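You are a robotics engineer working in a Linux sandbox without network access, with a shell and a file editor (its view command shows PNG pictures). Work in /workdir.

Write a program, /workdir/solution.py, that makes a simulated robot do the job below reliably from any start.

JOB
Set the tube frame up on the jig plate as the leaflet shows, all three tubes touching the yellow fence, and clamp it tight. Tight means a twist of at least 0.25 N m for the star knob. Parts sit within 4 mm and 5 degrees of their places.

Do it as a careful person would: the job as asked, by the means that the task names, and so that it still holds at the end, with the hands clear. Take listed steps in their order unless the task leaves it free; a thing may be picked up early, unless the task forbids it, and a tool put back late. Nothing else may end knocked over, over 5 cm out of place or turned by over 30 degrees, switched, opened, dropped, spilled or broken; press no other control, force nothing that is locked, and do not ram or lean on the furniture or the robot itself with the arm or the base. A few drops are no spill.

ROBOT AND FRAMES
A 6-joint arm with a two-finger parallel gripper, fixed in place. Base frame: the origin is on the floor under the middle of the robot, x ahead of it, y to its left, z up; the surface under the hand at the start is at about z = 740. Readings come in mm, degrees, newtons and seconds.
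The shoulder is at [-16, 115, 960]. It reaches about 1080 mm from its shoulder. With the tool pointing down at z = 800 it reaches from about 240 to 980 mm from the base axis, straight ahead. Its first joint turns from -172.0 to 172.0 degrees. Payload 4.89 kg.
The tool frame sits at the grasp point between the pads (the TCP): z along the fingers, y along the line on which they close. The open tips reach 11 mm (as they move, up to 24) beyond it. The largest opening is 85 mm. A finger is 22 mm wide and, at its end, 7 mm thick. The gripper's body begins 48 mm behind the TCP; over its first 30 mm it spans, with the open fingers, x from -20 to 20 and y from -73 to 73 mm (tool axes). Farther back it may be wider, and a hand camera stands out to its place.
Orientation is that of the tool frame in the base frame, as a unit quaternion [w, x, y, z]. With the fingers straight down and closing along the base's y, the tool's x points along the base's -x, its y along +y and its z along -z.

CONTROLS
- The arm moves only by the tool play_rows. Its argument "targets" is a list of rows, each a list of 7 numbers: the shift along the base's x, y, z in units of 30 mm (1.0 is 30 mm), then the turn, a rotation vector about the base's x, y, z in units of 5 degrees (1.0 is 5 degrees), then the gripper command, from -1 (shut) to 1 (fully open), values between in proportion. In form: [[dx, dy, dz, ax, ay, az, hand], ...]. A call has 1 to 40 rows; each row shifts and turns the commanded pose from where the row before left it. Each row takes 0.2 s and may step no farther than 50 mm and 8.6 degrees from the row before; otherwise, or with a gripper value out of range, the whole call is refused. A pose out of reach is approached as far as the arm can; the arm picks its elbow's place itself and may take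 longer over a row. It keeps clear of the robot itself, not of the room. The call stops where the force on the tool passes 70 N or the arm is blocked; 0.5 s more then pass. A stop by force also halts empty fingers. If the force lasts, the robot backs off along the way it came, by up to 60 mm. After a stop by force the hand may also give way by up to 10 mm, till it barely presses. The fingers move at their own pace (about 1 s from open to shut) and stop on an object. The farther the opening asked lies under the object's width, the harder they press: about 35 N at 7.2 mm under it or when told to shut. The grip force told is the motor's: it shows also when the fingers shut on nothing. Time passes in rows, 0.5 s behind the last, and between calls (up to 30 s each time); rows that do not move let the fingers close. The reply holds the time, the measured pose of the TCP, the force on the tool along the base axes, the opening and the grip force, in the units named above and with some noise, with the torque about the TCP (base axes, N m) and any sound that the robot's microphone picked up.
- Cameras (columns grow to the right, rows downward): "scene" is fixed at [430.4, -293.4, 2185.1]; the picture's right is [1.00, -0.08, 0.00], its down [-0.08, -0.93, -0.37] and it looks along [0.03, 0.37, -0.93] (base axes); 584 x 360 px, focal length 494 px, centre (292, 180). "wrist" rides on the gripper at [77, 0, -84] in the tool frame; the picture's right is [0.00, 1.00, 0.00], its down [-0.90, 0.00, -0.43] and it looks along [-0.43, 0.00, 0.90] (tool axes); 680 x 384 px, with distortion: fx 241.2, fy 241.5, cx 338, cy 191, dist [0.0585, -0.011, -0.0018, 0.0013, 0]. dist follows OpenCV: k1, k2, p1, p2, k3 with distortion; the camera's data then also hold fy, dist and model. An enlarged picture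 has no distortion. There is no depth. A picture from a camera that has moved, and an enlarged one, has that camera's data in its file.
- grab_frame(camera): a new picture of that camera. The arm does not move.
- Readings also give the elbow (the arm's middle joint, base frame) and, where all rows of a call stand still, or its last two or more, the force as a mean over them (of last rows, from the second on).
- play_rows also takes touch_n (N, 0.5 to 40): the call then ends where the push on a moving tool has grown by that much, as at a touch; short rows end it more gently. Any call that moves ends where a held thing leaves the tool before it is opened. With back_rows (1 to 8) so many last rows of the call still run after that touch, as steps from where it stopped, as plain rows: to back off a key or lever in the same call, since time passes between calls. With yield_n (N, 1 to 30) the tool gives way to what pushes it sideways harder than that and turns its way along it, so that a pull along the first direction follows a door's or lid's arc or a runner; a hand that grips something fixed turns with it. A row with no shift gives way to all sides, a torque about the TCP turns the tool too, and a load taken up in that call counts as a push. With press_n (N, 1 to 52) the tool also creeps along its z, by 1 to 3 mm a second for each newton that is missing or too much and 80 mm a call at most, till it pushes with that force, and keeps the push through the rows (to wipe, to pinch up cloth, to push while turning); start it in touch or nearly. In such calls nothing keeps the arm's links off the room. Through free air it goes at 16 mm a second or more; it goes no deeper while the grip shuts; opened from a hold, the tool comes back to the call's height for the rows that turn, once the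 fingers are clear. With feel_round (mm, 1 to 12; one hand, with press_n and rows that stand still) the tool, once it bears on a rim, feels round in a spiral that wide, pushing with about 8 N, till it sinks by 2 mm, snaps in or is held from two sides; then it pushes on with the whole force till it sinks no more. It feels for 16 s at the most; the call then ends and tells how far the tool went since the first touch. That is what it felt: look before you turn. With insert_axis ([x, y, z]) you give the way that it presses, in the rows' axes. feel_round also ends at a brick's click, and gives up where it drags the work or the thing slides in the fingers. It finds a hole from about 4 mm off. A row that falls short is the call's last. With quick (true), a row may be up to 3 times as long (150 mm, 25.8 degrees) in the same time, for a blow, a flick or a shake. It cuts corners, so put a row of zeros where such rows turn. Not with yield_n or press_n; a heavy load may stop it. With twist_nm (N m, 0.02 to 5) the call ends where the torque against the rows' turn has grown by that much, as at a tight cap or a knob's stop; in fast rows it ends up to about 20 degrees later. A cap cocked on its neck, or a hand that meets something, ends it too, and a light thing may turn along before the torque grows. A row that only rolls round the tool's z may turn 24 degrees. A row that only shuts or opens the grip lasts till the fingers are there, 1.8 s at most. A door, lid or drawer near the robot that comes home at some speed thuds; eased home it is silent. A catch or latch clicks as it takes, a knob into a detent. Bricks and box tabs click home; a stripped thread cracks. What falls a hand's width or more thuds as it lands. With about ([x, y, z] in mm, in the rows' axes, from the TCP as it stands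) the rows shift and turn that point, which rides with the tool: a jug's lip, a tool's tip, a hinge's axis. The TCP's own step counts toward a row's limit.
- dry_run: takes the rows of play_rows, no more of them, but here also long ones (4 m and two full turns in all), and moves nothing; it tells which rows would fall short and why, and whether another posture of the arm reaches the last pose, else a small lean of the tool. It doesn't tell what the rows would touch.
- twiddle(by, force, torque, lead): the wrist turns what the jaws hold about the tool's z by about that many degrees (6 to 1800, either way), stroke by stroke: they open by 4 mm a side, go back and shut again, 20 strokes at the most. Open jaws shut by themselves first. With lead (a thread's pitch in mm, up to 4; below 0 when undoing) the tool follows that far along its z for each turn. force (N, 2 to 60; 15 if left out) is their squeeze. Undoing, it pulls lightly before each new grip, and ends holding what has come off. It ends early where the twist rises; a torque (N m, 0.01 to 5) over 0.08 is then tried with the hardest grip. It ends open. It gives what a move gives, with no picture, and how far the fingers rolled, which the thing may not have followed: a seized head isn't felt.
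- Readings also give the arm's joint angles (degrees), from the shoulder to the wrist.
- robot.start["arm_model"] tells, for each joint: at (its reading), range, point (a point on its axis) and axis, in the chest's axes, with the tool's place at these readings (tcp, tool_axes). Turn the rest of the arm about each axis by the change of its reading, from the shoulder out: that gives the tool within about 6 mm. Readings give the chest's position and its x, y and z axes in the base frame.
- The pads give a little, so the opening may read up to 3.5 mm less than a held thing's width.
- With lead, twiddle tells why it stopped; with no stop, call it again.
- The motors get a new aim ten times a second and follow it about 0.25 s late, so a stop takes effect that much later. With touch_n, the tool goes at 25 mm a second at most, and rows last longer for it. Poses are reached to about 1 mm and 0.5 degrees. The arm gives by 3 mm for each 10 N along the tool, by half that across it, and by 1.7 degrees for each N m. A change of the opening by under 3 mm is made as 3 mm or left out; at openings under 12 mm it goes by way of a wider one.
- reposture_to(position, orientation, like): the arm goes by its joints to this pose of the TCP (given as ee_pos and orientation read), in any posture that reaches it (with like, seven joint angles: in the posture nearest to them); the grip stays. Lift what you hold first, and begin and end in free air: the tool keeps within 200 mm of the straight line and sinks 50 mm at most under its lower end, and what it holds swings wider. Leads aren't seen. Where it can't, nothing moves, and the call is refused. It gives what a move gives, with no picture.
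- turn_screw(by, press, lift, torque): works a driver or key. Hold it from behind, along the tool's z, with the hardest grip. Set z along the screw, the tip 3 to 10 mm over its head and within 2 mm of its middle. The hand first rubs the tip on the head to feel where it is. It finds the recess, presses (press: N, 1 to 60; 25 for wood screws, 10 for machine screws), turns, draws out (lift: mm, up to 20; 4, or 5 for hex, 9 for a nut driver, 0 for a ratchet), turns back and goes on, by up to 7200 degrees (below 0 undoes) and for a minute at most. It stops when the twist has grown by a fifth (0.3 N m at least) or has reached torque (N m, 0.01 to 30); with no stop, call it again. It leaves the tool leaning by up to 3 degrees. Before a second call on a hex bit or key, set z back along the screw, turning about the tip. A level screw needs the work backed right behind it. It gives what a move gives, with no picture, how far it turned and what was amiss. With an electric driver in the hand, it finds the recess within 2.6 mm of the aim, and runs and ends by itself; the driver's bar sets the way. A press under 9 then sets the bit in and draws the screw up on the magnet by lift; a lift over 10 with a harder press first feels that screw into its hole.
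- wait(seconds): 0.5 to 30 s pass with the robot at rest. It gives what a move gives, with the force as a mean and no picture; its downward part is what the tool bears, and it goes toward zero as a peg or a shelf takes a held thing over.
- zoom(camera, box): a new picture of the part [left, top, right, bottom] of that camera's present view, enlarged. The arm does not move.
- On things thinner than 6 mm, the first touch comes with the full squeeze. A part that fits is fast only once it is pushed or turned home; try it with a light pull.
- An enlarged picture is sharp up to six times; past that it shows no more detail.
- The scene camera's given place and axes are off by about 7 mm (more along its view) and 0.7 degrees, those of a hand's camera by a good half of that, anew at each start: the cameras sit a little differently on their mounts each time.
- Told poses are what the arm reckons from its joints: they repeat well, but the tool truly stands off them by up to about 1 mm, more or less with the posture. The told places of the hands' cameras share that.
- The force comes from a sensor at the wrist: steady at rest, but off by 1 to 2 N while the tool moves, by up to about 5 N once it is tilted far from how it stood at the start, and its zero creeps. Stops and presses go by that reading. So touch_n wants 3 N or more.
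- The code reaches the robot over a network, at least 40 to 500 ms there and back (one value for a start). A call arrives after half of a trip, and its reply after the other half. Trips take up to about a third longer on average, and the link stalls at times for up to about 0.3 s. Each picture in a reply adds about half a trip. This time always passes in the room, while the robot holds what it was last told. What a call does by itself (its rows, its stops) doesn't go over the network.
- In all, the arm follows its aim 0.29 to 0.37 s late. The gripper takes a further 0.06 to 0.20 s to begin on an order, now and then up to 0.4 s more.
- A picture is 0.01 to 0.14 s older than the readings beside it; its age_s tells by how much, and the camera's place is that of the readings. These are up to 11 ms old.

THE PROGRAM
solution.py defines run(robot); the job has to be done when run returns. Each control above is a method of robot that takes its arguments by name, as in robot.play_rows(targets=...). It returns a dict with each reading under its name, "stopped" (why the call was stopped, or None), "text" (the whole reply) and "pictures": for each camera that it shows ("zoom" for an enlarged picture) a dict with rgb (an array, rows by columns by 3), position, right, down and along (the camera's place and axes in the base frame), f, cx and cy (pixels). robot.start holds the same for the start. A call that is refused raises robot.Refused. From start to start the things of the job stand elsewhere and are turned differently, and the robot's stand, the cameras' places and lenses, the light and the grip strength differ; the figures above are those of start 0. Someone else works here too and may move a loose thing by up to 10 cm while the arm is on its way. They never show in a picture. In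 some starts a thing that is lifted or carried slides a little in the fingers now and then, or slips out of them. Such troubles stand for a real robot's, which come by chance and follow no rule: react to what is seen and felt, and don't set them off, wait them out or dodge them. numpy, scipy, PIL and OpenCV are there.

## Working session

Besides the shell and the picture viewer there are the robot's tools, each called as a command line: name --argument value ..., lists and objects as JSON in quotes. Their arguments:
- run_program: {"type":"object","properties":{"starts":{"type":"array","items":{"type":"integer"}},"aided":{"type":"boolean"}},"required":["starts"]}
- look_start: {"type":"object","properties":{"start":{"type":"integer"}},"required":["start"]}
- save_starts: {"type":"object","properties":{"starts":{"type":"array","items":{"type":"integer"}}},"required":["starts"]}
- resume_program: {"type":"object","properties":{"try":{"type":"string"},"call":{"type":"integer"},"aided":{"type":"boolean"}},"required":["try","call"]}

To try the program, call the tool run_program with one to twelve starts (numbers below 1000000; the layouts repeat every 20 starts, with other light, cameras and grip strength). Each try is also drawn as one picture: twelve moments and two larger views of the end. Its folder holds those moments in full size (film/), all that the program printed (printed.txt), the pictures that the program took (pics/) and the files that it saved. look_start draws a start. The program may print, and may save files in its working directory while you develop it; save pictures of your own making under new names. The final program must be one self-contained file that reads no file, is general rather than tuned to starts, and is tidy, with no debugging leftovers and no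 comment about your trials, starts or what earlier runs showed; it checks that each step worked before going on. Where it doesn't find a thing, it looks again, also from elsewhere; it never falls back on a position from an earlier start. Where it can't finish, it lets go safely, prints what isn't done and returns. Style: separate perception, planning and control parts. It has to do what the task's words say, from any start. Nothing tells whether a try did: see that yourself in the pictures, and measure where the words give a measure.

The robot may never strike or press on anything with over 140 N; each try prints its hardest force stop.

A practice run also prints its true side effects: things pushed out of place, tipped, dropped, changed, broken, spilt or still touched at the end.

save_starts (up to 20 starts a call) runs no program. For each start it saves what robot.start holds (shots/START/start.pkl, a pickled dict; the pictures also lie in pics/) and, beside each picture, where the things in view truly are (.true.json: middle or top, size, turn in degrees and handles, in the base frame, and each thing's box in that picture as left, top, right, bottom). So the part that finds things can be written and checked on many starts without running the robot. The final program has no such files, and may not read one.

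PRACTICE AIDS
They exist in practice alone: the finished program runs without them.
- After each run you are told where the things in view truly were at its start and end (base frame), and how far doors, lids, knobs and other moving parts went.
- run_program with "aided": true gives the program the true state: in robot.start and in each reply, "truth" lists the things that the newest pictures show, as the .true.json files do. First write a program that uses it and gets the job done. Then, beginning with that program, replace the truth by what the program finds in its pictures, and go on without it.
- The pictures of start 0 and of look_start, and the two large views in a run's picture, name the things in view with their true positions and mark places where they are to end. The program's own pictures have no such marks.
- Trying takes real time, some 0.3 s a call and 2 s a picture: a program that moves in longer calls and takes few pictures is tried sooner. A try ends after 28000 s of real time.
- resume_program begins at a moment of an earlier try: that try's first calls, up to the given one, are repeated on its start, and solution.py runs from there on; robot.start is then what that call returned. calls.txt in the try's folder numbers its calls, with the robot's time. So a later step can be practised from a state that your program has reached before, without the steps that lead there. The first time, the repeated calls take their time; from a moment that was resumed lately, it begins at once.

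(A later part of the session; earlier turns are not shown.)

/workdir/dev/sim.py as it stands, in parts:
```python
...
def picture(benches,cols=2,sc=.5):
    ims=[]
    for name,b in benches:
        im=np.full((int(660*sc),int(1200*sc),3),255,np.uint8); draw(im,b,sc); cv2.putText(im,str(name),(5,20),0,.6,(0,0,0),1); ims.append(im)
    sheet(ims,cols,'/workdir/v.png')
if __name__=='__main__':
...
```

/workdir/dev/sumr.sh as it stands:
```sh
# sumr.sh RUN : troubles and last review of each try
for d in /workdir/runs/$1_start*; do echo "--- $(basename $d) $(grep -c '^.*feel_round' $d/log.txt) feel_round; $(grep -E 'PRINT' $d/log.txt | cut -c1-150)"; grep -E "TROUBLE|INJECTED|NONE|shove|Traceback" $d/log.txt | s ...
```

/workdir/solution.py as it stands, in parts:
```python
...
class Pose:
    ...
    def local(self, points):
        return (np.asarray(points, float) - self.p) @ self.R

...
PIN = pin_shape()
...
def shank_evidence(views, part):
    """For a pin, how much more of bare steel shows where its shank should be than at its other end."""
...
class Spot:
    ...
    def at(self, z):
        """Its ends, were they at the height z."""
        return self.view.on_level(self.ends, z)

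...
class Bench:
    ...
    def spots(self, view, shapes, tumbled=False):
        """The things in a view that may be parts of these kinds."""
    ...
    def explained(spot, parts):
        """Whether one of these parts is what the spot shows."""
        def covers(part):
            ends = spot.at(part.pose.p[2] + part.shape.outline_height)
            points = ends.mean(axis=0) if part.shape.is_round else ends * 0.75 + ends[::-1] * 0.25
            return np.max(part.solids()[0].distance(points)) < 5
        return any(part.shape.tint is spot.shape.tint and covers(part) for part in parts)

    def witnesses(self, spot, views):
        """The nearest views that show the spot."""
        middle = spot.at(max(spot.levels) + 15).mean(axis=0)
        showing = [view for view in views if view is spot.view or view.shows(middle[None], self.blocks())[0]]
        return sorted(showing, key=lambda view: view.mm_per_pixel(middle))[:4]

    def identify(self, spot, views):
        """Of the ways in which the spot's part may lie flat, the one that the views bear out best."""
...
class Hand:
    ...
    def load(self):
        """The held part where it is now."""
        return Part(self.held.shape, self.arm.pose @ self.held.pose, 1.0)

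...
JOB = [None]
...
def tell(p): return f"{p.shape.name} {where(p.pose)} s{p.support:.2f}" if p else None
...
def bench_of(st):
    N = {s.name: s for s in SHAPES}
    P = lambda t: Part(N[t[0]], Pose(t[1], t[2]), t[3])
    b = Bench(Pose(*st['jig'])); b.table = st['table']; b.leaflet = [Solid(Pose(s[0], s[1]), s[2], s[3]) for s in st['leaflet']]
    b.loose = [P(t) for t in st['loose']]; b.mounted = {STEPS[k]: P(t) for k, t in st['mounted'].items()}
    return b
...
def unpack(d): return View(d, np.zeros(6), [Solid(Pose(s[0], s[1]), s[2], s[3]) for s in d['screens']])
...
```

```bash
cd /workdir/dev; cat p5_job.py
```

```text
# ======================================================================================
# Control: looking for parts
# ======================================================================================

SURVEY_VIEWS = ((320, -150, 0), (320, -90, -22), (0, -90, -22), (0, -150, 0), (-350, -150, 0), (-350, -90, -22))
SURVEY_HEIGHT = 410.0


class Eye:
    """Carries the hand camera about and keeps the bench up to date."""

    def __init__(self, arm, planner):
        self.arm, self.planner, self.bench = arm, planner, planner.bench

    def view_from(self, tool):
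        arm = self.arm
        arm.opening = Arm.FULL_OPENING
        arm.go(*self.planner.route(arm.aim, tool, arm.opening), rest=2)
        return arm.look()

    def close_up(self, part):
        return self.arm.look_at(part.points())

    def examine(self, point, away):
        """Look at a place from two sides, and from a third if a part is still missing; returns the views."""
        tools = self.planner.vantages(point, away)
        views = [self.view_from(tool) for tool in tools[:2][::-1]][::-1]
        self.bench.update(views[:1], views[1:])
        if self.bench.missing():
            views += [self.view_from(tool) for tool in tools[2:]]
            self.bench.update(views[1:], views[:1])
            self.bench.find_tumbled(views)
        return views

    def survey(self, shift=NOUGHT):
        """Look over the whole bench, and more closely at what may be a missing part."""
        bench, views = self.bench, []
        for x, y, lean in SURVEY_VIEWS:
            axes = tool_down(bench.jig.yaw + 90, lean)
            views.append(self.view_from(Pose(bench.jig.apply([x, y, SURVEY_HEIGHT] + shift) - axes @ CAMERA_IN_TOOL, axes)))
        if bench.table is None:
            bench.table = find_table(views, bench.jig)
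        leaflet = not bench.leaflet and find_leaflet(views, bench.jig)
        if leaflet:
            bench.leaflet = [solid.placed(leaflet) for solid in leaflet_solids()]
        doubtful = [part for part in bench.update(views) if part.shape in bench.missing()]
        for part in doubtful[:4]:
            if part.shape in bench.missing():
                self.examine(part.pose.p, 190 + part.shape.length / 2)

    def search(self, near, needed):
        """Look for missing parts: round a point, over the bench and, for one that is needed now, from elsewhere."""
        bench = self.bench
        if near is not None and bench.missing():
            self.examine(near, 310)
        if bench.missing():
            self.survey()
        for shift in ((110, 40, -40), (-110, -40, -40)):
            if needed in bench.missing() and not any(part.shape is needed for part in bench.loose):
                self.examine(bench.jig.p, 330)
                self.survey(np.array(shift, float))

    def inspect(self, part):
        """Look at a loose part from near by; returns it as it lies now, or None if it is no longer there."""
        bench = self.bench
        bench.loose.remove(part)
        older = list(bench.loose)
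        views = self.examine(part.pose.p, 170 + part.shape.length / 2)
        seen = [other for other in bench.loose
                if other.shape is part.shape and other not in older and distance(other.pose, part.pose) < 45]
        if not seen:
            return None
        part = min(seen, key=lambda other: distance(other.pose, part.pose))
        bench.refine(part, views)
        return part

    def resight(self, part):
        """Where exactly a part is, if a new picture shows it where it should be; else None."""
        seen = self.bench.resight(part, self.close_up(part))
        return seen.pose if seen.support > 0.45 * part.support else None

    def confirm(self, part):
        pose = self.resight(part)
        if not pose:
            raise Trouble(f"the {part.shape.name} is not where it should be")
        return pose

    def review(self):
        """Check the mounted parts in two pictures of the jig."""
        tools = self.planner.vantages(self.bench.jig.apply([-35, 0, 30]), 330)
        self.bench.review([self.view_from(tool) for tool in tools[:2][::-1]])


# ======================================================================================
# Control: handling parts
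# ======================================================================================

class Hand:
    """Takes, carries, sets down and pushes parts.  `held` is the part in the tool frame, if any."""

    def __init__(self, arm, planner, eye):
        self.arm, self.planner, self.bench, self.eye = arm, planner, planner.bench, eye
        self.held = self.grip = self.sighted = None

    def travel(self, goal, opening=None):
        arm = self.arm
        if opening is not None:
            arm.opening = opening
        arm.go(*self.planner.route(arm.aim, goal, max(arm.width, arm.opening), self.held),
               stride=20.0 if self.held else 40.0, rest=2)

    def load(self):
        """The held part where it is now."""
        return Part(self.held.shape, self.arm.pose @ self.held.pose, 1.0)

    def is_holding(self):
        return self.held is not None and self.arm.width > self.grip.width - 7

    def sight_held(self, pose):
        """The held part in the tool frame as a new picture shows it, starting from a guess."""
        arm = self.arm
        part = Part(self.held.shape, arm.pose @ pose)
        freedom = (0.1, 0.1, 5.0, 0.1, 0.1, 0.3) if part.shape.is_round else (1.0, 0.1, 5.0, 0.1, 5.0, 0.3)
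        view = self.eye.close_up(part)
        seen = fit_part([view], part, freedom, [], turn(UP, bearing(arm.pose.R[:, 1]) - 90))
        return Part(part.shape, arm.pose.inverse() @ seen.pose, plain_support([view], seen, []))

    def follow_slide(self):
        """Check that the part is still held, and follow it if it has slid between the fingers."""
        held = self.held
        if not self.is_holding():
            raise Trouble(f"the {held.shape.name} has left the fingers")
        seen = self.sight_held(self.sighted)
        slide = seen.pose @ self.sighted.inverse()
        if seen.support > 0.35 and np.linalg.norm(slide.apply(held.points()) - held.points(), axis=1).max() > 1.5:
            held.pose, self.sighted = slide @ held.pose, seen.pose

    def take(self, plan):
        """Grip a part, having checked in pictures that it is still there, and lift it."""
        arm, part = self.arm, plan.part
        out = way_out(plan.pick)
        self.travel(plan.pick.shifted(out * 40), plan.opening)
        seen = self.eye.confirm(part)
        part.pose = Pose(seen.p, part.pose.R if part.shape is PIN else seen.R)
        arm.go(plan.pick.shifted(out * 32))
        self.planner.failed_picks.append(plan.pick)
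        if arm.feel(-out * 32, 6.0):
            raise Trouble(f"the fingers met something on their way down to the {part.shape.name}")
        place = arm.pose.local((self.eye.resight(part) or part.pose).p)
        arm.set_opening(0)
        if not -6 < arm.width - plan.grip.width < 4:
            raise Trouble(f"the fingers shut to {arm.width:.0f} mm on the {part.shape.name}")
        self.planner.failed_picks.pop()
        self.bench.loose.remove(part)
        self.grip, planned = plan.grip, plan.grip.held.pose
        self.held = Part(part.shape, Pose(np.array([place[0], planned.p[1], place[2]]), planned.R))
        self.sighted = self.sight_held(self.held.pose).pose
        arm.step(UP * 36)

    def tool_for(self, goal):
        return goal @ self.held.pose.inverse()

    def height_over(self, goal):
        return self.load().pose.p[2] - goal.p[2]

    def hover(self, goal, height):
        """Bring the held part so high over a goal, looking at it on the way down."""
        self.travel(self.tool_for(goal).shifted(UP * (height + 20)))
        self.arm.step(-UP * 12, stride=10.0)
        self.follow_slide()
        self.arm.go(self.tool_for(goal).shifted(UP * height), stride=10.0, rest=2)

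    def lower(self, goal):
        """Lower the held part until it bears on something; returns how high over the goal that is."""
        self.arm.feel(-UP * (self.height_over(goal) + 6))
        if abs(self.height_over(goal)) > 2:
            self.follow_slide()
        return self.height_over(goal)

    def let_go(self):
        """Open the fingers and draw them off; returns the part as it was left."""
        arm, part = self.arm, self.load()
        arm.set_opening(arm.width + RELEASE)
        self.held = None
        arm.step(way_out(arm.aim) * 40)
        return part

    def set_down(self, goal):
        """Put the held part on the open table."""
        self.travel(self.tool_for(goal).shifted(UP * 25))
        self.arm.feel(-UP * 35)
        self.bench.loose.append(self.let_go())

    def put_aside(self):
        """Put the held part on the open table near by, or where it is if there is no such place."""
        options = (self.planner.best_goal(self.grip, goals) for goals in self.planner.better_places(self.load()))
        best = next(filter(None, options), None)
        if best:
            self.set_down(best[1])
        else:
            self.set_down_here()

    def set_down_here(self):
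        self.arm.feel(-UP * (self.load().points()[:, 2].min() - self.bench.table_z + 8))
        self.bench.loose.append(self.let_go())

    def back_off(self):
        """Get clear of whatever the hand has met, keeping hold of a part only if it is still gripped."""
        arm = self.arm
        if not self.held:
            arm.set_opening(max(arm.width + RELEASE, arm.opening) if arm.opening < arm.width - 3 else arm.opening)
        arm.move(arm.aim.shifted((UP if self.held else way_out(arm.aim)) * 36), stride=12.0, rest=2)
        if not self.is_holding():
            self.held = None

    def shove(self, plan):
        arm = self.arm
        self.travel(plan.start.shifted(UP * 45), 0.0)
        self.eye.confirm(plan.part)
        if arm.feel(-UP * 45, 6.0) or arm.feel(plan.shift, 12.0):
            raise Trouble(f"the fingers met something while pushing the {plan.part.shape.name}")
        back = plan.shift / np.linalg.norm(plan.shift) * -SHOVE_GAP
        arm.go(arm.aim.shifted(back), arm.aim.shifted(back + UP * 45), stride=15.0)
        plan.part.pose = plan.part.pose.shifted(plan.shift + back)

    def push_home(self, side, way):
        """Push a tube at a point of its side (jig frame) with the shut fingers' edge until it stops."""
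        arm, jig = self.arm, self.bench.jig
        side, way = jig.apply(side), jig.R @ way
        yaw = min(bearing(way), bearing(-way), key=lambda yaw: self.planner.strain(Pose(side, tool_down(yaw))))
        home = Pose(side - way * 11 + UP * (tip_reach(0) + 4), tool_down(yaw))
        self.travel(home.shifted(UP * 40 - way * 11), 0.0)
        if arm.feel(-UP * 40, 6.0):
            raise Trouble("the fingers met something on their way down beside a tube")
        for force in (9.0, 18.0):
            touched = arm.feel(way * ((home.p - arm.aim.p) @ way + 6), force, stride=1.5)
            short = (home.p - arm.pose.p) @ way
            if short < 2:
                break
        arm.go(arm.aim.shifted(-way * 5), arm.aim.shifted(UP * 40 - way * 5), stride=15.0)
        if not touched or short > 2:
            raise Trouble(f"a tube that was pushed home stops {short:.0f} mm short of its place")


# ======================================================================================
# The job
# ======================================================================================

PATIENCE = 45
TIGHT = 0.5


class Job:
    """Works through the leaflet, one checked action at a time."""

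    def __init__(self, arm):
        self.arm = arm
        self.bench = Bench(measure_jig(arm))
        self.planner = Planner(self.bench, arm.reach)
        self.eye = Eye(arm, self.planner)
        self.hand = Hand(arm, self.planner, self.eye)
        self.last_place = self.sought = None
        self.troubled = self.accounted = self.reviewed = self.square = self.tight = False

    # ---- seating a part that hovers over its place

    def seat_in_hole(self, step, goal):
        """A pin into its hole, or the bar over the stud."""
        if self.hand.lower(goal) > step.rim / 2:
            self.arm.feel_round(3.0, 10.0)
            self.hand.lower(goal)

    def seat_long_tube(self, _step, goal):
        self.hand.lower(goal)

    def seat_short_tube(self, step, goal):
        """Ease it in between the long tubes, shifting it away from whichever end catches."""
        arm, hand, across = self.arm, self.hand, self.bench.jig.R[:, 1]
        for _ in range(7):
            over, free = arm.aim, arm.weigh()
            while hand.height_over(goal) > step.rim - 4:
                force, torque = arm.weigh(-UP * 1.2) - free
                if force[2] > 1.5:
                    break
            else:
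                hand.lower(goal)
                return
            contact = arm.pose.p + np.cross(UP, torque) / force[2] * 1000
            side = np.sign((contact - hand.load().pose.p) @ across)
            arm.go(over, over.shifted(-across * side * 0.8), stride=5.0)

    def seat_knob(self, step, goal):
        """Set it on the stud and start it on the thread."""
        if self.hand.lower(goal) > step.rim - 1.2:
            self.arm.feel_round(2.5, 8.0)
        if self.hand.height_over(goal) < step.rim + 3:
            self.arm.screw(360, TIGHT)

    # ---- actions

    def mount(self, plan):
        hand, step, shape = self.hand, plan.step, plan.part.shape
        seat = {LONG_TUBE: self.seat_long_tube, SHORT_TUBE: self.seat_short_tube, KNOB: self.seat_knob}
        hand.take(plan)
        hand.hover(plan.goal, step.rim + 4)
        seat.get(shape, self.seat_in_hole)(step, plan.goal)
        height = hand.height_over(plan.goal)
        if height > step.play[2] + 2:
            raise Trouble(f"the {shape.name} stops {height:.0f} mm over its place")
        part = hand.let_go()
        self.bench.mounted[step] = part
        if shape is KNOB:
            self.reviewed = False
            return
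        part.pose = plan.goal
        part.pose = self.eye.confirm(part)
        if shape is LONG_TUBE:
            self.push_home(step, step.pushes)
        if shape is SHORT_TUBE:
            self.square = False

    def push_home(self, step, pushes):
        for side, way in pushes:
            self.hand.push_home(side, way)
        self.bench.mounted[step].pose = self.bench.jig @ step.place

    def square_up(self):
        """Push the long tubes against their pins, then all three against the fence."""
        for which in (slice(1, None), slice(0, 1)):
            for step in STEPS:
                if step.pushes:
                    self.push_home(step, step.pushes[which])
        self.square = True

    def fetch(self, part, step=None):
        """Look at a loose part, then mount it or else put it where and how it is easier to take."""
        self.last_place = part.pose.p
        self.sought = self.eye.inspect(part)
        if not self.sought:
            self.accounted = False
            return
        plan = self.planner.next_move(self.sought, step)
        if not plan:
            raise Impasse(f"there is no room to take the {part.shape.name}")
        if isinstance(plan, Shove):
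            self.hand.shove(plan)
        elif plan.step:
            self.mount(plan)
        else:
            self.hand.take(plan)
            self.hand.set_down(plan.goal)
        self.sought = None

    def tighten(self):
        """Screw the knob down until the wrist feels the full twist."""
        arm, knob = self.arm, self.bench.mounted[KNOB_STEP]
        centre = np.append(knob.pose.p[:2], self.bench.jig.apply(KNOB_STEP.place.p)[2] + tip_reach(KNOB_FLATS) - 6)
        tool = min((Pose(centre, tool_down(knob.pose.yaw + yaw)) for yaw in range(0, 360, 60)), key=self.planner.strain)
        self.hand.travel(tool.shifted(UP * 40), KNOB_FLATS + 18)
        if arm.feel(-UP * 40, 6.0):
            raise Trouble("the fingers met something on their way down to the star knob")
        for _ in range(5):
            self.tight = arm.screw(1080, TIGHT)
            if self.tight:
                break
            arm.go(Pose(centre, tool_down(bearing(arm.pose.R[:, 1]) - 90)))
        arm.set_opening(KNOB_FLATS + 18)
        arm.step(UP * 45)
        if not self.tight:
            raise Trouble("the star knob does not come tight")

    def recover(self):
        """Get clear after a trouble, and take nothing that the hand was near for granted."""
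        if self.hand.held:
            self.last_place = np.append(self.hand.load().pose.p[:2], self.bench.jig.p[2])
        if self.sought in self.bench.loose:
            self.bench.loose.remove(self.sought)
        self.troubled = self.accounted = False
        if self.bench.off_plate(self.arm.pose.p) < 160:
            self.reviewed = self.square = False
        self.hand.back_off()

    def advance(self):
        """Take the next action; returns whether there was any left."""
        bench, steps = self.bench, self.bench.due_steps()
        if self.troubled:
            self.recover()
        elif self.hand.held:
            self.hand.put_aside()
        elif not self.accounted:
            self.eye.search(self.last_place, steps and steps[0].shape)
            self.accounted = True
        elif bench.strays():
            self.reviewed = self.square = False
            self.fetch(bench.strays()[0])
        elif bench.mounted and not self.reviewed:
            self.eye.review()
            self.reviewed, self.last_place = True, bench.jig.p
            self.accounted = not bench.missing()
        elif steps in ([BAR_STEP], [KNOB_STEP]) and not self.square:
            self.square_up()
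            self.reviewed = False
        elif steps:
            if not any(part.shape is steps[0].shape for part in bench.loose):
                raise Impasse(f"no {steps[0].shape.name} is to be seen")
            self.fetch(*self.planner.choose(steps))
        elif not self.tight:
            self.tighten()
            self.reviewed = False
        else:
            return False
        return True

    def work(self):
        """Go on until the job is done, or until many actions in a row have not brought it further."""
        most_mounted, patience = 0, PATIENCE
        while patience > 0:
            try:
                if not self.advance():
                    return
            except Trouble as trouble:
                print(f"Trouble: {trouble}.")
                self.troubled = True
                patience -= PATIENCE // 3 if isinstance(trouble, Impasse) else 0
            patience -= 1
            if len(self.bench.mounted) > most_mounted:
                most_mounted, patience = len(self.bench.mounted), PATIENCE

    def finish(self):
        """Put down whatever is still held and take the hand clear of the jig."""
        hand, jig = self.hand, self.bench.jig
        rest = Pose(jig.apply([0, -120, 230]), tool_down(jig.yaw + 90))
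        for needed, action in ((lambda: self.troubled, self.recover), (lambda: hand.held, hand.put_aside),
                               (lambda: hand.held, hand.set_down_here), (lambda: not hand.held, lambda: hand.travel(rest))):
            try:
                if needed():
                    action()
            except Trouble as trouble:
                print(f"Trouble: {trouble}.")

    def faults(self):
        """What is not as the leaflet has it."""
        found = [f"a {step.shape.name} is not in its place" for step in self.bench.open_steps()]
        for step, part in self.bench.mounted.items():
            shift, angle = self.bench.miss(step, part)
            if np.abs(shift).max() > 3 or angle > 4 or (step.shape in TUBES and shift[0] > 1.5):
                found.append(f"a {step.shape.name} is {np.linalg.norm(shift):.0f} mm and {angle:.0f} degrees off its place")
        return found + ["the star knob is not tight"] * (not self.tight)


def run(robot):
    try:
        job = Job(Arm(robot))
    except Trouble as trouble:
        print(f"Not done: nothing is set up, since {trouble}.")
        return
    job.work()
    job.finish()
    faults = job.faults()
    print("Not done: " + "; ".join(faults) + "." if faults else "The frame is set up and clamped.")
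```

```bash
cd /workdir/runs; ls -d 0* | sed 's/_start.*//' | uniq -c | tr '\n' ';'; echo; for f in */log.txt; do grep -H -A8 -E "left the tool|INJECTED" $f | grep -E "left the tool|INJECTED|inspect|tumbled" | sed 's/the held thing left the tool.*| /slip /; s/\/log.txt//' | cut -c1-170; done | head -120
```

```text
      1 002;      1 003;      1 004;      1 005;      1 006;     10 007;      9 008;      1 009;      1 010;      1 011;     10 012;     10 013;      1 014;      1 015;      6 016;      1 017;      1 018;      1 019;     10 020;     12 021;     12 022;
020_start1:[239] TROUBLE a move was cut short (stopped in row 10: the held thing left the tool; the commanded pose is now the measured  width 0.0 [317.7, -71.5, 68.4] yaw
020_start1-[262] inspect stop pin [311.7, -98.1, -11.5] yaw -18.2 tilt 90.0 s0.92
020_start1:[381] TROUBLE a move was cut short (stopped in row 5: the held thing left the tool; the commanded pose is now the measured o width 0.0 [-194.1, 17.3, 55.5] yaw
020_start1-[402] inspect long tube [-312.3, -57.5, -9.0] yaw 97.1 tilt 0.0 s0.94
020_start1:[473] TROUBLE a move was cut short (stopped in row 7: the held thing left the tool; the commanded pose is now the measured o width 0.0 [-163.3, -22.0, 73.8] ya
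020_start1-[499] inspect long tube [-191.2, -9.9, -9.0] yaw 83.9 tilt 0.0 s0.93
020_start1:[576] TROUBLE a move was cut short (stopped in row 9: the held thing left the tool; the commanded pose is now the measured o width 0.0 [-327.9, -48.3, 67.5] ya
020_start1-[602] inspect short tube [-364.2, -56.0, -9.0] yaw 78.7 tilt 0.0 s0.97
020_start1:[776] INJECTED drop clamp bar [137.5, -3.3, 62.8] yaw -109.5 tilt 0.9
020_start1-[791] tumbled 404 ['clamp bar [212.3, -5.8, 4.4] yaw 59.8 tilt 2.3 s0.79'] missing []
020_start14:[179] TROUBLE a move was cut short (stopped in row 4: the held thing left the tool; the commanded pose is now the measured o width 0.0 [305.4, 198.2, 58.3] ya
020_start14-[204] inspect stop pin [310.9, 204.5, 2.0] yaw 50.5 tilt 0.0 s0.95
020_start14:[219] TROUBLE a move was cut short (stopped in row 18: the held thing left the tool; the commanded pose is now the measured  width 0.0 [101.4, 31.3, 66.0] yaw
020_start14-[239] inspect stop pin [131.9, 111.7, -11.5] yaw -157.8 tilt 90.0 s0.82
020_start14:[377] INJECTED drop stop pin [-74.8, -99.7, 49.3] yaw 75.1 tilt 0.2
020_start14-[397] inspect stop pin [-19.8, -77.9, 26.0] yaw 50.3 tilt 0.0 s0.97
020_start14:[442] TROUBLE a move was cut short (stopped in row 4: the held thing left the tool; the commanded pose is now the measured o width 0.0 [-218.6, -101.5, 56.4] 
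020_start14-[463] inspect stop pin [-219.0, -101.0, 2.0] yaw 40.0 tilt 0.0 s0.98
020_start16:[205] TROUBLE a move was cut short (stopped in row 5: the held thing left the tool; the commanded pose is now the measured o width 0.0 [85.8, -65.3, 74.0] yaw
020_start16-[220] tumbled 119 [] missing []
020_start16-[244] inspect stop pin [114.1, 233.7, -11.5] yaw 172.9 tilt 90.0 s0.89
020_start2:[139] TROUBLE a move was cut short (stopped in row 7: the held thing left the tool; the commanded pose is now the measured o width 0.0 [269.8, -15.7, 61.9] yaw
020_start2-[165] inspect stop pin [466.0, 57.0, 2.0] yaw 42.9 tilt 0.0 s0.93
020_start2:[327] INJECTED drop stop pin [-1.7, -109.8, 48.8] yaw 8.8 tilt 0.2
020_start2-[345] tumbled 152 [] missing ['stop pin']
020_start2-[407] tumbled 170 [] missing ['stop pin']
020_start2-[466] tumbled 188 [] missing ['stop pin']
020_start4:[628] INJECTED drop short tube [-165.0, 3.9, 64.4] yaw 96.5 tilt 0.1
020_start4-[654] inspect short tube [-242.5, 11.3, -9.0] yaw 106.7 tilt 0.0 s0.92
020_start4:[797] INJECTED drop clamp bar [31.5, 2.9, 81.9] yaw 91.3 tilt 0.4
020_start4-[817] inspect clamp bar [106.8, 10.0, 7.0] yaw 93.5 tilt 0.0 s0.98
020_start4:[995] INJECTED drop star knob [32.9, 32.5, 97.1] yaw 60.8 tilt 0.3
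020_start4-[1012] tumbled 433 ['star knob [132.0, 89.1, -3.4] yaw -110.4 tilt 90.8 s0.72'] missing []
020_start5:[460] INJECTED drop short tube [-174.7, 29.5, 61.8] yaw 73.0 tilt 0.6
020_start5-[487] inspect short tube [-242.7, 66.2, -9.0] yaw 51.9 tilt 0.0 s0.97
020_start5:[642] INJECTED drop clamp bar [131.8, 34.8, 56.0] yaw 87.1 tilt 0.1
020_start5-[659] tumbled 289 ['clamp bar [201.3, 52.1, 3.8] yaw 84.6 tilt 0.4 s0.63'] missing []
020_start5:[785] INJECTED drop clamp bar [70.4, 18.8, 74.9] yaw 87.7 tilt 0.2
020_start5-[803] tumbled 341 ['clamp bar [135.8, 36.1, -15.6] yaw 86.0 tilt 15.6 s0.68'] missing []
020_start8:[344] INJECTED drop long tube [-181.3, 87.6, 62.2] yaw 60.0 tilt 0.3
020_start8-[368] inspect long tube [-213.0, 121.1, -9.0] yaw 73.0 tilt 0.0 s0.96
020_start8:[474] TROUBLE a move was cut short (stopped in row 8: the held thing left the tool; the commanded pose is now the measured o width 0.0 [-247.4, 43.1, 71.1] yaw
020_start8-[503] inspect short tube [-281.9, 39.4, -9.0] yaw 152.8 tilt 0.0 s0.95
020_start8:[521] INJECTED drop short tube [-162.5, 11.5, 61.0] yaw 107.2 tilt 0.3
020_start8-[549] inspect short tube [-235.8, 21.2, -9.0] yaw 136.9 tilt 0.0 s0.95
020_start8:[566] INJECTED drop short tube [-160.9, 9.1, 58.5] yaw 107.7 tilt 0.3
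020_start8-[594] inspect short tube [-231.6, 17.4, -9.0] yaw 135.8 tilt 0.0 s0.94
020_start8:[723] TROUBLE a move was cut short (stopped in row 4: the held thing left the tool; the commanded pose is now the measured o width 0.0 [361.6, 94.3, 43.2] yaw 
020_start9:[567] INJECTED drop star knob [61.5, 43.7, 91.8] yaw 75.5 tilt 0.1
020_start9-[583] tumbled 282 ['star knob [-110.4, 99.6, 17.2] yaw -55.6 tilt 52.7 s0.64'] missing []
020_start9-[614] tumbled 288 [] missing ['star knob']
020_start9-[614] inspect NONE for star knob [-110.4, 99.6, 17.2] yaw -55.6 tilt 52.7 s0.64
020_start9-[648] tumbled 294 [] missing ['star knob']
021_start47:[92] TROUBLE in row 8: slip stop pin width 0.0 [193.2, 42.0, 62.9] yaw -112.2 tilt 179.7
021_start47-[109] inspect stop pin [259.3, -59.7, 2.0] yaw 42.2 tilt 0.0 s0.95
021_start47:[521] TROUBLE in row 4: slip short tube width 0.0 [-408.4, 63.2, 54.6] yaw -97.2 tilt 179.8
021_start47-[542] inspect short tube [-412.6, 66.9, -9.0] yaw 82.1 tilt 0.0 s0.96
022_start53:[312] TROUBLE in row 4: slip stop pin width 0.0 [-309.6, -101.8, 52.3] yaw -80.4 tilt 179.9
022_start53-[339] inspect stop pin [-308.2, -101.3, 2.0] yaw 38.8 tilt 0.0 s0.97
022_start53:[670] TROUBLE in row 4: slip clamp bar width 0.0 [337.1, 3.4, 39.6] yaw 165.0 tilt 179.9
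022_start53-[691] inspect clamp bar [336.7, 5.5, -17.0] yaw 167.3 tilt 0.0 s0.96
022_start57:[199] TROUBLE in row 4: slip stop pin width 0.0 [267.3, -156.9, 52.6] yaw -142.9 tilt 179.9
022_start57-[228] inspect stop pin [-40.8, 142.0, 2.0] yaw 33.3 tilt 0.0 s0.93
022_start61:[174] TROUBLE in row 4: slip stop pin width 0.0 [407.6, -74.4, 52.4] yaw -134.4 tilt 179.9
022_start61-[189] inspect stop pin [407.7, -73.8, 2.0] yaw 50.9 tilt 0.0 s0.96
022_start61:[283] TROUBLE in row 4: slip stop pin width 0.0 [198.7, -126.9, 61.4] yaw -120.4 tilt 172.1
022_start61-[312] inspect stop pin [204.3, -180.6, -11.5] yaw 101.1 tilt 90.0 s0.91
022_start61:[662] TROUBLE in row 7: slip clamp bar width 0.0 [48.3, 113.0, 90.0] yaw -88.6 tilt 179.7
022_start61-[680] inspect clamp bar [110.9, 79.6, 12.5] yaw 130.1 tilt 90.0 s0.74
022_start62:[215] TROUBLE in row 11: slip stop pin width 0.0 [-2.7, -114.5, 80.4] yaw -130.7 tilt 179.8
022_start62-[233] tumbled 99 [] missing ['stop pin']
022_start62-[311] tumbled 121 [] missing ['stop pin']
```

```bash
cd /workdir/runs/022_start62; ls; sed -n 86,95p calls.txt | cut -c1-400; cat /workdir/dev/dev_tail.py
```

```text
calls.txt
film
film.png
log.txt
pics
printed.txt
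review_056.pkl
review_115.pkl
review_179.pkl
review_322.pkl
solution.py
start.pkl
state_017.pkl
state_029.pkl
state_052.pkl
state_056.pkl
state_079.pkl
state_093.pkl
state_111.pkl
state_115.pkl
state_133.pkl
state_139.pkl
state_157.pkl
state_175.pkl
state_179.pkl
state_197.pkl
state_219.pkl
state_237.pkl
state_262.pkl
state_264.pkl
state_318.pkl
state_322.pkl
state_376.pkl
state_378.pkl
state_432.pkl
tumbled_099.pkl
tumbled_121.pkl
tumbled_139.pkl
tumbled_145.pkl
tumbled_163.pkl
tumbled_185.pkl
tumbled_203.pkl
tumbled_225.pkl
tumbled_243.pkl
tumbled_270.pkl
tumbled_288.pkl
tumbled_306.pkl
tumbled_328.pkl
tumbled_346.pkl
tumbled_364.pkl
tumbled_384.pkl
tumbled_402.pkl
tumbled_420.pkl
86 203.6 s play_rows
87 206.8 s play_rows
88 207.2 s zoom
89 209.3 s play_rows
90 209.6 s zoom
91 211.6 s play_rows
92 214.6 s play_rows
93 216.6 s play_rows
94 220.4 s play_rows
95 220.8 s zoom


# ---- practice only
import pickle, os, json, random, traceback
CFG = json.load(open('/workdir/dev/cfg.json'))
LOG = [None]
JOB = [None]
def say(*what):
    if LOG[0] is None: LOG[0] = open('log.txt', 'w')
    j = JOB[0]
    print(f"[{j.arm.reply['clock']:.0f}]" if j and hasattr(j, 'arm') else '', *what, file=LOG[0], flush=True) if False else LOG[0].write((f"[{j.arm.reply['clock']:.0f}] " if j and hasattr(j, 'arm') else '') + ' '.join(map(str, what)) + '\n')
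    LOG[0].flush()
np.set_printoptions(suppress=True)
_print = print
def print(text):
    if str(text).startswith('Trouble') and hasattr(JOB[0], 'hand'):
        j = JOB[0]
        say('TROUBLE', text[9:].replace('a move was cut short (stopped ', '')[:70], '|', j.hand.held.shape.name if j.hand.held else '-', 'width', j.arm.width, where(j.arm.pose))
    else: say('PRINT', text); _print(text)
def where(pose):
    local = JOB[0].bench.jig.inverse() @ pose
    return f"{local.p.round(1).tolist()} yaw {local.yaw:.1f} tilt {angle_between(local.R[:, 2], UP):.1f}"
def tell(p): return f"{p.shape.name} {where(p.pose)} s{p.support:.2f}" if p else None
class Counting:
    def __init__(self, robot, n=0): self.r, self.n, self.start, self.truth = robot, n, robot.start, None
    def __getattr__(self, k):
        f = getattr(self.r, k)
        if k == 'Refused': return f
        def g(**a):
            self.n += 1
            r = f(**a)
            if k == 'zoom': self.truth = r.get('truth')
            return r
        return g
def state_of(job):
    b = job.bench; P = lambda p: (p.shape.name, p.pose.p, p.pose.R, p.support)
    S = lambda s: (s.pose.p, s.pose.R, s.half, s.radius)
    return dict(jig=(b.jig.p, b.jig.R), table=b.table, leaflet=[S(s) for s in b.leaflet], loose=[P(p) for p in b.loose],
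              mounted={STEPS.index(k): P(p) for k, p in b.mounted.items()}, mount=job.arm.mount, opening=job.arm.opening, aim=(job.arm.aim.p, job.arm.aim.R),
              flags={k: getattr(job, k) for k in ('last_place', 'accounted', 'reviewed', 'square', 'tight', 'troubled')})
def bench_of(st):
    N = {s.name: s for s in SHAPES}
    P = lambda t: Part(N[t[0]], Pose(t[1], t[2]), t[3])
    b = Bench(Pose(*st['jig'])); b.table = st['table']; b.leaflet = [Solid(Pose(s[0], s[1]), s[2], s[3]) for s in st['leaflet']]
    b.loose = [P(t) for t in st['loose']]; b.mounted = {STEPS[k]: P(t) for k, t in st['mounted'].items()}
    return b
def pack(v):
    return dict(rgb=v.rgb.astype(np.uint8), position=v.camera.p, right=v.camera.R[:, 0], down=v.camera.R[:, 1], along=v.camera.R[:, 2], f=v.f, cx=v.centre[0], cy=v.centre[1],
                screens=[(s.pose.p, s.pose.R, s.half, s.radius) for s in v.screens])
def unpack(d): return View(d, np.zeros(6), [Solid(Pose(s[0], s[1]), s[2], s[3]) for s in d['screens']])
def hook(cls, name, before=None, after=None):
    f = getattr(cls, name)
    def g(self, *a, **k):
        b = before(self, *a, **k) if before else None
        r = f(self, *a, **k)
        if after: after(self, r, b, *a, **k)
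        return r
    setattr(cls, name, g)
def _adv(job):
    if not job.hand.held: pickle.dump(state_of(job), open(f'state_{job.arm.robot.n:03d}.pkl', 'wb'))
    say('== call', job.arm.robot.n, 'mounted', len(job.bench.mounted), 'loose', len(job.bench.loose), *[k for k in ('accounted', 'reviewed', 'square') if not getattr(job, k)])
def _case(kind):
    def f(b, views, *a):
        j = JOB[0]
        pickle.dump(dict(state=state_of(j), views=[pack(v) for v in views], truth=j.arm.robot.truth), open(f'{kind}_{j.arm.robot.n:03d}.pkl', 'wb'))
        return list(b.loose)
    return f
def _plan(tag):
    def f(s, r, b, plan):
        say(tag, 'width', s.arm.width, 'N', s.arm.reply['gripper_force'], 'held', s.held.pose.p.round(1), 'lean', round(angle_between(plan.grip.held.pose.R[:, 2], -UP)), 'open', plan.opening)
    return f
def install():
    hook(Job, 'advance', _adv)
    hook(Job, '__init__', lambda s, a: JOB.__setitem__(0, s), lambda s, r, b, a: say('jig', s.bench.jig.p.round(1), round(s.bench.jig.yaw, 2)))
    hook(Bench, 'find_tumbled', _case('tumbled'), lambda s, r, b, v: say('tumbled', JOB[0].arm.robot.n, [tell(p) for p in s.loose if p not in b], 'missing', [x.name for x in s.missing()]))
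    hook(Bench, 'review', _case('review'), lambda s, r, b, v: say('review', JOB[0].arm.robot.n, *[f"{STEPS.index(k)}:{s.miss(k, p)[0].round(1).tolist()}{s.miss(k, p)[1]:.1f}/{p.support:.2f}".replace(' ', '') for k, p in s.mounted.items()]))
    hook(Eye, 'survey', None, lambda s, r, b, *a: say('survey', [(p.shape.name[:2], round(p.support, 2)) for p in s.bench.loose], 'missing', [x.name for x in s.bench.missing()]))
    hook(Eye, 'inspect', None, lambda s, r, b, p: say('inspect', tell(r) or 'NONE for ' + tell(p)))
    hook(Bench, 'resight', None, lambda s, r, b, p, v: say('confirm', (r.pose.p - p.pose.p).round(1), round(wrap(r.pose.yaw - p.pose.yaw), 1), round(r.support, 2)))
    hook(Hand, 'take', None, _plan('took'))
    hook(Hand, 'sight_held', None, lambda s, r, b, p: say('sight', (r.pose.p - p.p).round(1), rotation_vector(r.pose.R @ p.R.T).round(1), round(r.support, 2)))
    hook(Hand, 'hover', None, lambda s, r, b, g, h: say('hover', (s.arm.pose.p - s.arm.aim.p).round(1), rotation_vector(s.arm.pose.R @ s.arm.aim.R.T).round(1)))
    hook(Hand, 'lower', None, lambda s, r, b, g: say('lower', round(r, 1)))
    hook(Hand, 'let_go', None, lambda s, r, b: say('left', tell(r)))
    hook(Hand, 'shove', lambda s, p: say('shove', p.shift.round()))
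    hook(Arm, 'feel_round', None, lambda s, r, b, *a: say('feel_round', (s.reply['stopped'] or 'None')[:90]))
    hook(Arm, 'weigh', None, lambda s, r, b, *a: say('weigh', r[0].round(2), r[1], JOB[0].bench.jig.local(JOB[0].hand.load().pose.p).round(1)))
    hook(Arm, 'screw', None, lambda s, r, b, *a: say('screw', r, s.reply.get('fingers rolled'), s.reply['stopped'], where(s.pose)))
    def _feel(s, r, b, shift, force=5.0, stride=3.0):
        if stride == 1.5: say('push', r, JOB[0].bench.jig.local(s.pose.p).round(1))
    hook(Arm, 'feel', None, _feel)
    if CFG.get('drop'):
        rng = random.Random(); left = [CFG.get('most', 4)]; travel = Hand.travel
        def dropping(s, goal, opening=None):
            j = JOB[0]
            if s.held and left[0] and s.bench.off_plate(goal.p) < 0 and rng.random() < CFG['drop'].get(s.held.shape.name, 0):
                way = s.planner.route(s.arm.aim, goal, s.arm.width, s.held)
                near = [k for k, p in enumerate(way) if s.bench.off_plate(p.p) < CFG.get('near', 70) and k > 0] or [len(way) - 1]
                k = rng.choice(near); left[0] -= 1; arm = s.arm
                if k > 3: arm.go(*way[:k - 3], stride=20.0, rest=0)
                arm.opening = min(85, arm.width + 20)
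                arm.move(*way[max(0, k - 3):k + 2], stride=20.0)
                arm.set_opening(0)
                say('INJECTED drop', s.held.shape.name, where(s.load().pose))
                raise Trouble('injected drop')
            travel(s, goal, opening)
        Hand.travel = dropping
_run = run
def run(robot):
    install()
    try:
        if robot.start['clock'] < 0.5:
            pickle.dump({k: v for k, v in robot.start.items()}, open('start.pkl', 'wb'))
            _run(Counting(robot))
            return
        d, n = CFG['resume']
        c = Counting(robot, int(n)); c.start = pickle.load(open(f'/workdir/runs/{d}/start.pkl', 'rb'))
        pickle.dump(c.start, open('start.pkl', 'wb'))
        st = pickle.load(open(f'/workdir/runs/{d}/state_{int(n):03d}.pkl', 'rb'))
        job = JOB[0] = Job.__new__(Job); arm = job.arm = Arm(c); arm.note(robot.start)
        arm.mount, arm.opening, arm.aim = st['mount'], st['opening'], Pose(*st['aim'])
        job.bench = bench_of(st); job.planner = Planner(job.bench, arm.reach); job.eye = Eye(arm, job.planner); job.hand = Hand(arm, job.planner, job.eye)
        job.sought = None; job.troubled = False; job.__dict__.update(st['flags'])
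        if CFG.get('hook'): exec(open('/workdir/dev/' + CFG['hook']).read(), {**globals(), 'job': job})
        else:
            job.work(); job.finish(); print(job.faults())
    except Exception:
        say(traceback.format_exc()); raise
```

```bash
cd /workdir/runs; for r in 022_start57 020_start2 021_start47 022_start61; do echo "== $r"; grep -E "TROUBLE|INJ|inspect stop|took|left stop" $r/log.txt | sed 's/the held thing left the tool.*| /slip /' | cut -c1-130 | head -24; done; grep -l "left the tool" */printed.txt | head -30
```

```text
== 022_start57
[84] inspect stop pin [133.2, 195.1, 2.0] yaw 37.4 tilt 0.0 s0.88
[98] took width 24.8 N 24.8 held [-0.4  0.  14.1] lean 0 open 41.0
[112] left stop pin [25.4, -99.5, 12.3] yaw 30.1 tilt 0.3 s1.00
[128] inspect stop pin [229.2, 205.2, 2.0] yaw 46.6 tilt 0.0 s0.96
[140] took width 24.8 N 25.2 held [-0.4  0.  13.9] lean 0 open 41.0
[176] left stop pin [-74.0, -100.0, 11.8] yaw 58.8 tilt 1.3 s1.00
[185] inspect stop pin [268.0, -157.3, 2.0] yaw 37.1 tilt 0.0 s0.93
[199] TROUBLE in row 4: slip stop pin width 0.0 [267.3, -156.9, 52.6] yaw -142.9 tilt 179.9
[228] inspect stop pin [-40.8, 142.0, 2.0] yaw 33.3 tilt 0.0 s0.93
[242] took width 24.8 N 24.7 held [-0.1  0.  14.2] lean 0 open 36.0
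[254] left stop pin [-74.6, 100.1, 12.3] yaw 15.1 tilt 0.1 s1.00
[265] inspect stop pin [303.9, -178.9, -11.5] yaw 142.3 tilt 90.0 s0.89
[282] took width 24.5 N 25.0 held [-0.2  0.  19.8] lean 52 open 41.0
[295] left stop pin [440.9, -98.6, 2.5] yaw 29.9 tilt 0.3 s1.00
[304] inspect stop pin [441.4, -97.9, 2.0] yaw 46.2 tilt 0.0 s0.98
[317] took width 24.8 N 24.5 held [-0.1  0.  14.2] lean 0 open 41.0
[334] left stop pin [25.5, 100.3, 12.2] yaw 89.9 tilt 0.1 s1.00
[355] took width 30.1 N 24.9 held [ 0.2  0.  10.9] lean 0 open 46.0
[420] took width 30.1 N 24.9 held [ 0.9 -0.  10.7] lean 0 open 46.0
[481] took width 30.1 N 24.8 held [ 0.4  0.  23.2] lean 0 open 46.0
[601] took width 24.8 N 24.8 held [ 0.2  0.  19.2] lean 0 open 41.0
[637] took width 37.4 N 24.2 held [-0.1  0.  17.9] lean 0 open 53.0
== 020_start2
[84] inspect stop pin [325.6, -45.9, -14.3] yaw 91.5 tilt 88.7 s0.78
[102] took width 24.9 N 21.8 held [-1.9  0.  23.7] lean 52 open 41.0
[114] left stop pin [349.3, -40.9, 3.1] yaw 45.2 tilt 0.1 s1.00
[121] inspect stop pin [347.3, -42.3, 2.0] yaw 42.4 tilt 0.0 s0.99
[136] took width 24.4 N 22.0 held [ 1.   0.  14.4] lean 0 open 41.0
[139] TROUBLE a move was cut short (stopped in row 7: the held thing left the tool; the commanded pose is now the measured o width
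[165] inspect stop pin [466.0, 57.0, 2.0] yaw 42.9 tilt 0.0 s0.93
[181] took width 24.9 N 21.4 held [ 0.9  0.  13.9] lean 0 open 41.0
[200] left stop pin [-74.5, 100.2, 12.8] yaw 90.2 tilt 0.1 s1.00
[219] inspect stop pin [308.1, -28.7, 2.0] yaw 48.3 tilt 0.0 s0.97
[234] took width 24.4 N 21.8 held [-1.3 -0.  14.6] lean 0 open 41.0
[250] left stop pin [25.3, 99.3, 12.3] yaw 74.7 tilt 0.6 s1.00
[261] inspect stop pin [142.3, -145.0, 2.0] yaw 43.0 tilt 0.0 s0.99
[278] took width 24.4 N 22.5 held [ 0.1  0.  14.2] lean 0 open 41.0
[298] left stop pin [-74.1, -100.1, 11.7] yaw 75.2 tilt 0.6 s1.00
[304] inspect stop pin [-111.1, -148.7, 2.0] yaw 44.5 tilt 0.0 s0.98
[320] took width 24.9 N 21.8 held [ 0.1  0.  14.1] lean 0 open 41.0
[327] INJECTED drop stop pin [-1.7, -109.8, 48.8] yaw 8.8 tilt 0.2
[327] TROUBLE injected drop width 0.0 [-1.6, -109.6, 62.9] yaw -126.2 tilt 179.8
[1069] TROUBLE no stop pin is to be seen width 85.1 [-459.5, -27.3, 321.2] yaw -90.0 tilt 157.8
[1466] TROUBLE no stop pin is to be seen width 85.1 [-457.1, -27.3, 318.8] yaw -89.4 tilt 158.1
[1873] TROUBLE no stop pin is to be seen width 85.1 [-459.8, -28.0, 322.1] yaw -89.8 tilt 158.3
[2629] TROUBLE no stop pin is to be seen width 85.1 [-460.5, -28.0, 324.3] yaw -89.9 tilt 158.2
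[3003] TROUBLE no stop pin is to be seen width 85.1 [-458.2, -27.6, 323.5] yaw -89.1 tilt 158.2
== 021_start47
[76] inspect stop pin [267.4, 105.0, 2.0] yaw 50.0 tilt 0.0 s0.95
[90] took width 24.8 N 28.0 held [-0.3  0.  14.8] lean 0 open 41.0
[92] TROUBLE in row 8: slip stop pin width 0.0 [193.2, 42.0, 62.9] yaw -112.2 tilt 179.7
[109] inspect stop pin [259.3, -59.7, 2.0] yaw 42.2 tilt 0.0 s0.95
[123] took width 24.4 N 28.0 held [ 0.8  0.  14.9] lean 0 open 41.0
[137] left stop pin [24.7, -99.4, 12.0] yaw 60.1 tilt 0.1 s1.00
[153] inspect stop pin [141.1, 95.8, 2.0] yaw 19.3 tilt 0.0 s0.93
[159] TROUBLE the stop pin is not where it should be. | - width 41.6 [142.0, 95.2, 56.8] yaw -160.5 tilt 179.8
[188] inspect stop pin [143.9, 53.6, 2.0] yaw 15.5 tilt 0.0 s0.92
[204] took width 24.4 N 27.5 held [ 0.2  0.  15.1] lean 0 open 41.0
[218] left stop pin [-75.2, 100.6, 11.0] yaw 104.7 tilt 0.1 s1.00
[226] inspect stop pin [264.7, 24.4, -11.5] yaw 179.7 tilt 90.0 s0.93
[242] took width 24.4 N 27.1 held [-0.2  0.  19.9] lean 52 open 32.0
[256] left stop pin [291.1, -41.0, 3.2] yaw 59.8 tilt 0.1 s1.00
[262] inspect stop pin [291.7, -40.3, 2.0] yaw 45.3 tilt 0.0 s0.97
[275] took width 24.4 N 28.1 held [ 0.1 -0.  14.2] lean 0 open 41.0
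[298] left stop pin [-74.6, -99.9, 12.3] yaw 76.1 tilt 0.6 s1.00
[306] inspect stop pin [282.1, 69.0, -11.5] yaw 8.1 tilt 90.0 s0.96
[323] took width 24.4 N 27.8 held [ 0.2 -0.  20.2] lean 52 open 41.0
[337] left stop pin [289.5, 79.3, 3.2] yaw 74.4 tilt 0.2 s1.00
[343] inspect stop pin [290.0, 80.5, 2.0] yaw 51.9 tilt 0.0 s0.96
[356] took width 24.8 N 27.6 held [-0.5  0.  14. ] lean 0 open 41.0
[370] left stop pin [25.3, 100.2, 12.4] yaw 60.0 tilt 0.1 s1.00
[392] took width 30.0 N 27.5 held [-0.2  0.  11. ] lean 0 open 46.0
== 022_start61
[113] inspect stop pin [357.4, -118.5, 2.0] yaw 37.8 tilt 0.0 s0.96
[125] took width 24.8 N 20.3 held [ 0.3 -0.  15.1] lean 0 open 41.0
[148] left stop pin [26.3, 99.7, 12.0] yaw 75.0 tilt 0.6 s1.00
[163] inspect stop pin [407.9, -74.3, 2.0] yaw 45.3 tilt 0.0 s0.96
[174] TROUBLE in row 4: slip stop pin width 0.0 [407.6, -74.4, 52.4] yaw -134.4 tilt 179.9
[189] inspect stop pin [407.7, -73.8, 2.0] yaw 50.9 tilt 0.0 s0.96
[200] took width 24.8 N 21.3 held [ 0.5 -0.  14.8] lean 0 open 41.0
[216] left stop pin [-74.9, -99.8, 11.9] yaw 89.8 tilt 0.2 s1.00
[223] inspect stop pin [232.7, 76.4, 2.0] yaw 44.2 tilt 0.0 s0.95
[236] took width 24.8 N 20.8 held [-0.5  0.  14.2] lean 0 open 41.0
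[251] left stop pin [-74.5, 100.1, 12.3] yaw 120.0 tilt 0.2 s1.00
[267] inspect stop pin [196.3, -125.5, 8.3] yaw 44.5 tilt 7.8 s0.95
[283] TROUBLE in row 4: slip stop pin width 0.0 [198.7, -126.9, 61.4] yaw -120.4 tilt 172.1
[312] inspect stop pin [204.3, -180.6, -11.5] yaw 101.1 tilt 90.0 s0.91
[330] took width 24.8 N 21.0 held [-0.1  0.  19.9] lean 52 open 41.0
[345] left stop pin [350.2, -99.9, 2.1] yaw 45.0 tilt 0.1 s1.00
[354] inspect stop pin [349.8, -100.1, 2.0] yaw 45.9 tilt 0.0 s0.97
[366] took width 24.8 N 20.8 held [ 0.1  0.  15.2] lean 0 open 41.0
[381] left stop pin [25.9, -99.3, 11.9] yaw 75.2 tilt 0.3 s1.00
[402] took width 30.1 N 20.5 held [ 0.2  0.  11.5] lean 0 open 46.0
[462] took width 30.1 N 20.9 held [ 0.   0.  11.2] lean 0 open 46.0
[521] took width 30.1 N 20.9 held [-0.   0.  22.6] lean 0 open 46.0
[660] took width 24.8 N 20.6 held [59.8 -0.  19.5] lean 0 open 41.0
[662] TROUBLE in row 7: slip clamp bar width 0.0 [48.3, 113.0, 90.0] yaw -88.6 tilt 179.7
015_start2/printed.txt
016_start1/printed.txt
016_start3/printed.txt
016_start8/printed.txt
020_start1/printed.txt
020_start14/printed.txt
020_start16/printed.txt
020_start2/printed.txt
020_start8/printed.txt
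```

```bash
cd /workdir/dev; export OMP_NUM_THREADS=1 OPENBLAS_NUM_THREADS=1; cat > t16.py <<'E'
import sys, pickle; sys.path.insert(0,'/workdir')
import solution as S
from solution import *
d='/workdir/runs/022_start62/'
st=pickle.load(open(d+'state_133.pkl','rb')); c=pickle.load(open(d+'tumbled_139.pkl','rb'))
b=S.bench_of(st); views=[S.unpack(v) for v in c['views']]
class J: bench=b
S.JOB[0]=J
b.loose=[p for p in b.loose if not (p.shape is PIN and b.jig.local(p.pose.p)[0]<-100)]
print_=S._print
for vs,ws in ((views[:1],views[1:2]),(views[1:],views[:1])):
    for v in vs:
        for spot in b.spots(v,{PIN}):
            e=b.explained(spot,list(b.mounted.values()))
            p=b.identify(spot,[*vs,*ws])
            print_(views.index(v),b.jig.local(spot.at(b.jig.p[2]+12)).round(0).tolist(),spot.levels,e,S.tell(p),round(shank_evidence(b.witnesses(spot,views),p),2))
from PIL import Image
Image.fromarray(np.vstack([v.rgb.astype(np.uint8) for v in views])).save('/workdir/v.png')
E
python3 t16.py
```

```text
0 [[-163.0, -180.0, 12.0], [-193.0, -173.0, 12.0]] [np.float64(740.0011244444934)] False stop pin [-180.3, -176.1, 2.0] yaw 18.8 tilt 0.0 s0.77 0.02
1 [[-113.0, -168.0, 12.0], [-110.0, -136.0, 12.0]] [np.float64(740.0011244444934), np.float64(764.0011244444934)] False stop pin [-111.0, -148.6, 2.0] yaw 55.8 tilt 0.0 s0.70 0.07
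1 [[10.0, -118.0, 12.0], [42.0, -79.0, 12.0]] [np.float64(764.0011244444934)] True stop pin [23.7, -100.8, 12.0] yaw -171.5 tilt 180.0 s0.76 -0.01
2 [[-169.0, -185.0, 12.0], [-174.0, -164.0, 12.0]] [np.float64(740.0011244444934)] False stop pin [-172.3, -172.0, -11.5] yaw -132.6 tilt 90.0 s0.02 -0.03
2 [[27.0, -99.0, 12.0], [-1.0, -106.0, 12.0]] [np.float64(764.0011244444934)] False stop pin [23.5, -100.6, 12.0] yaw -134.2 tilt 180.0 s0.75 -0.08
```

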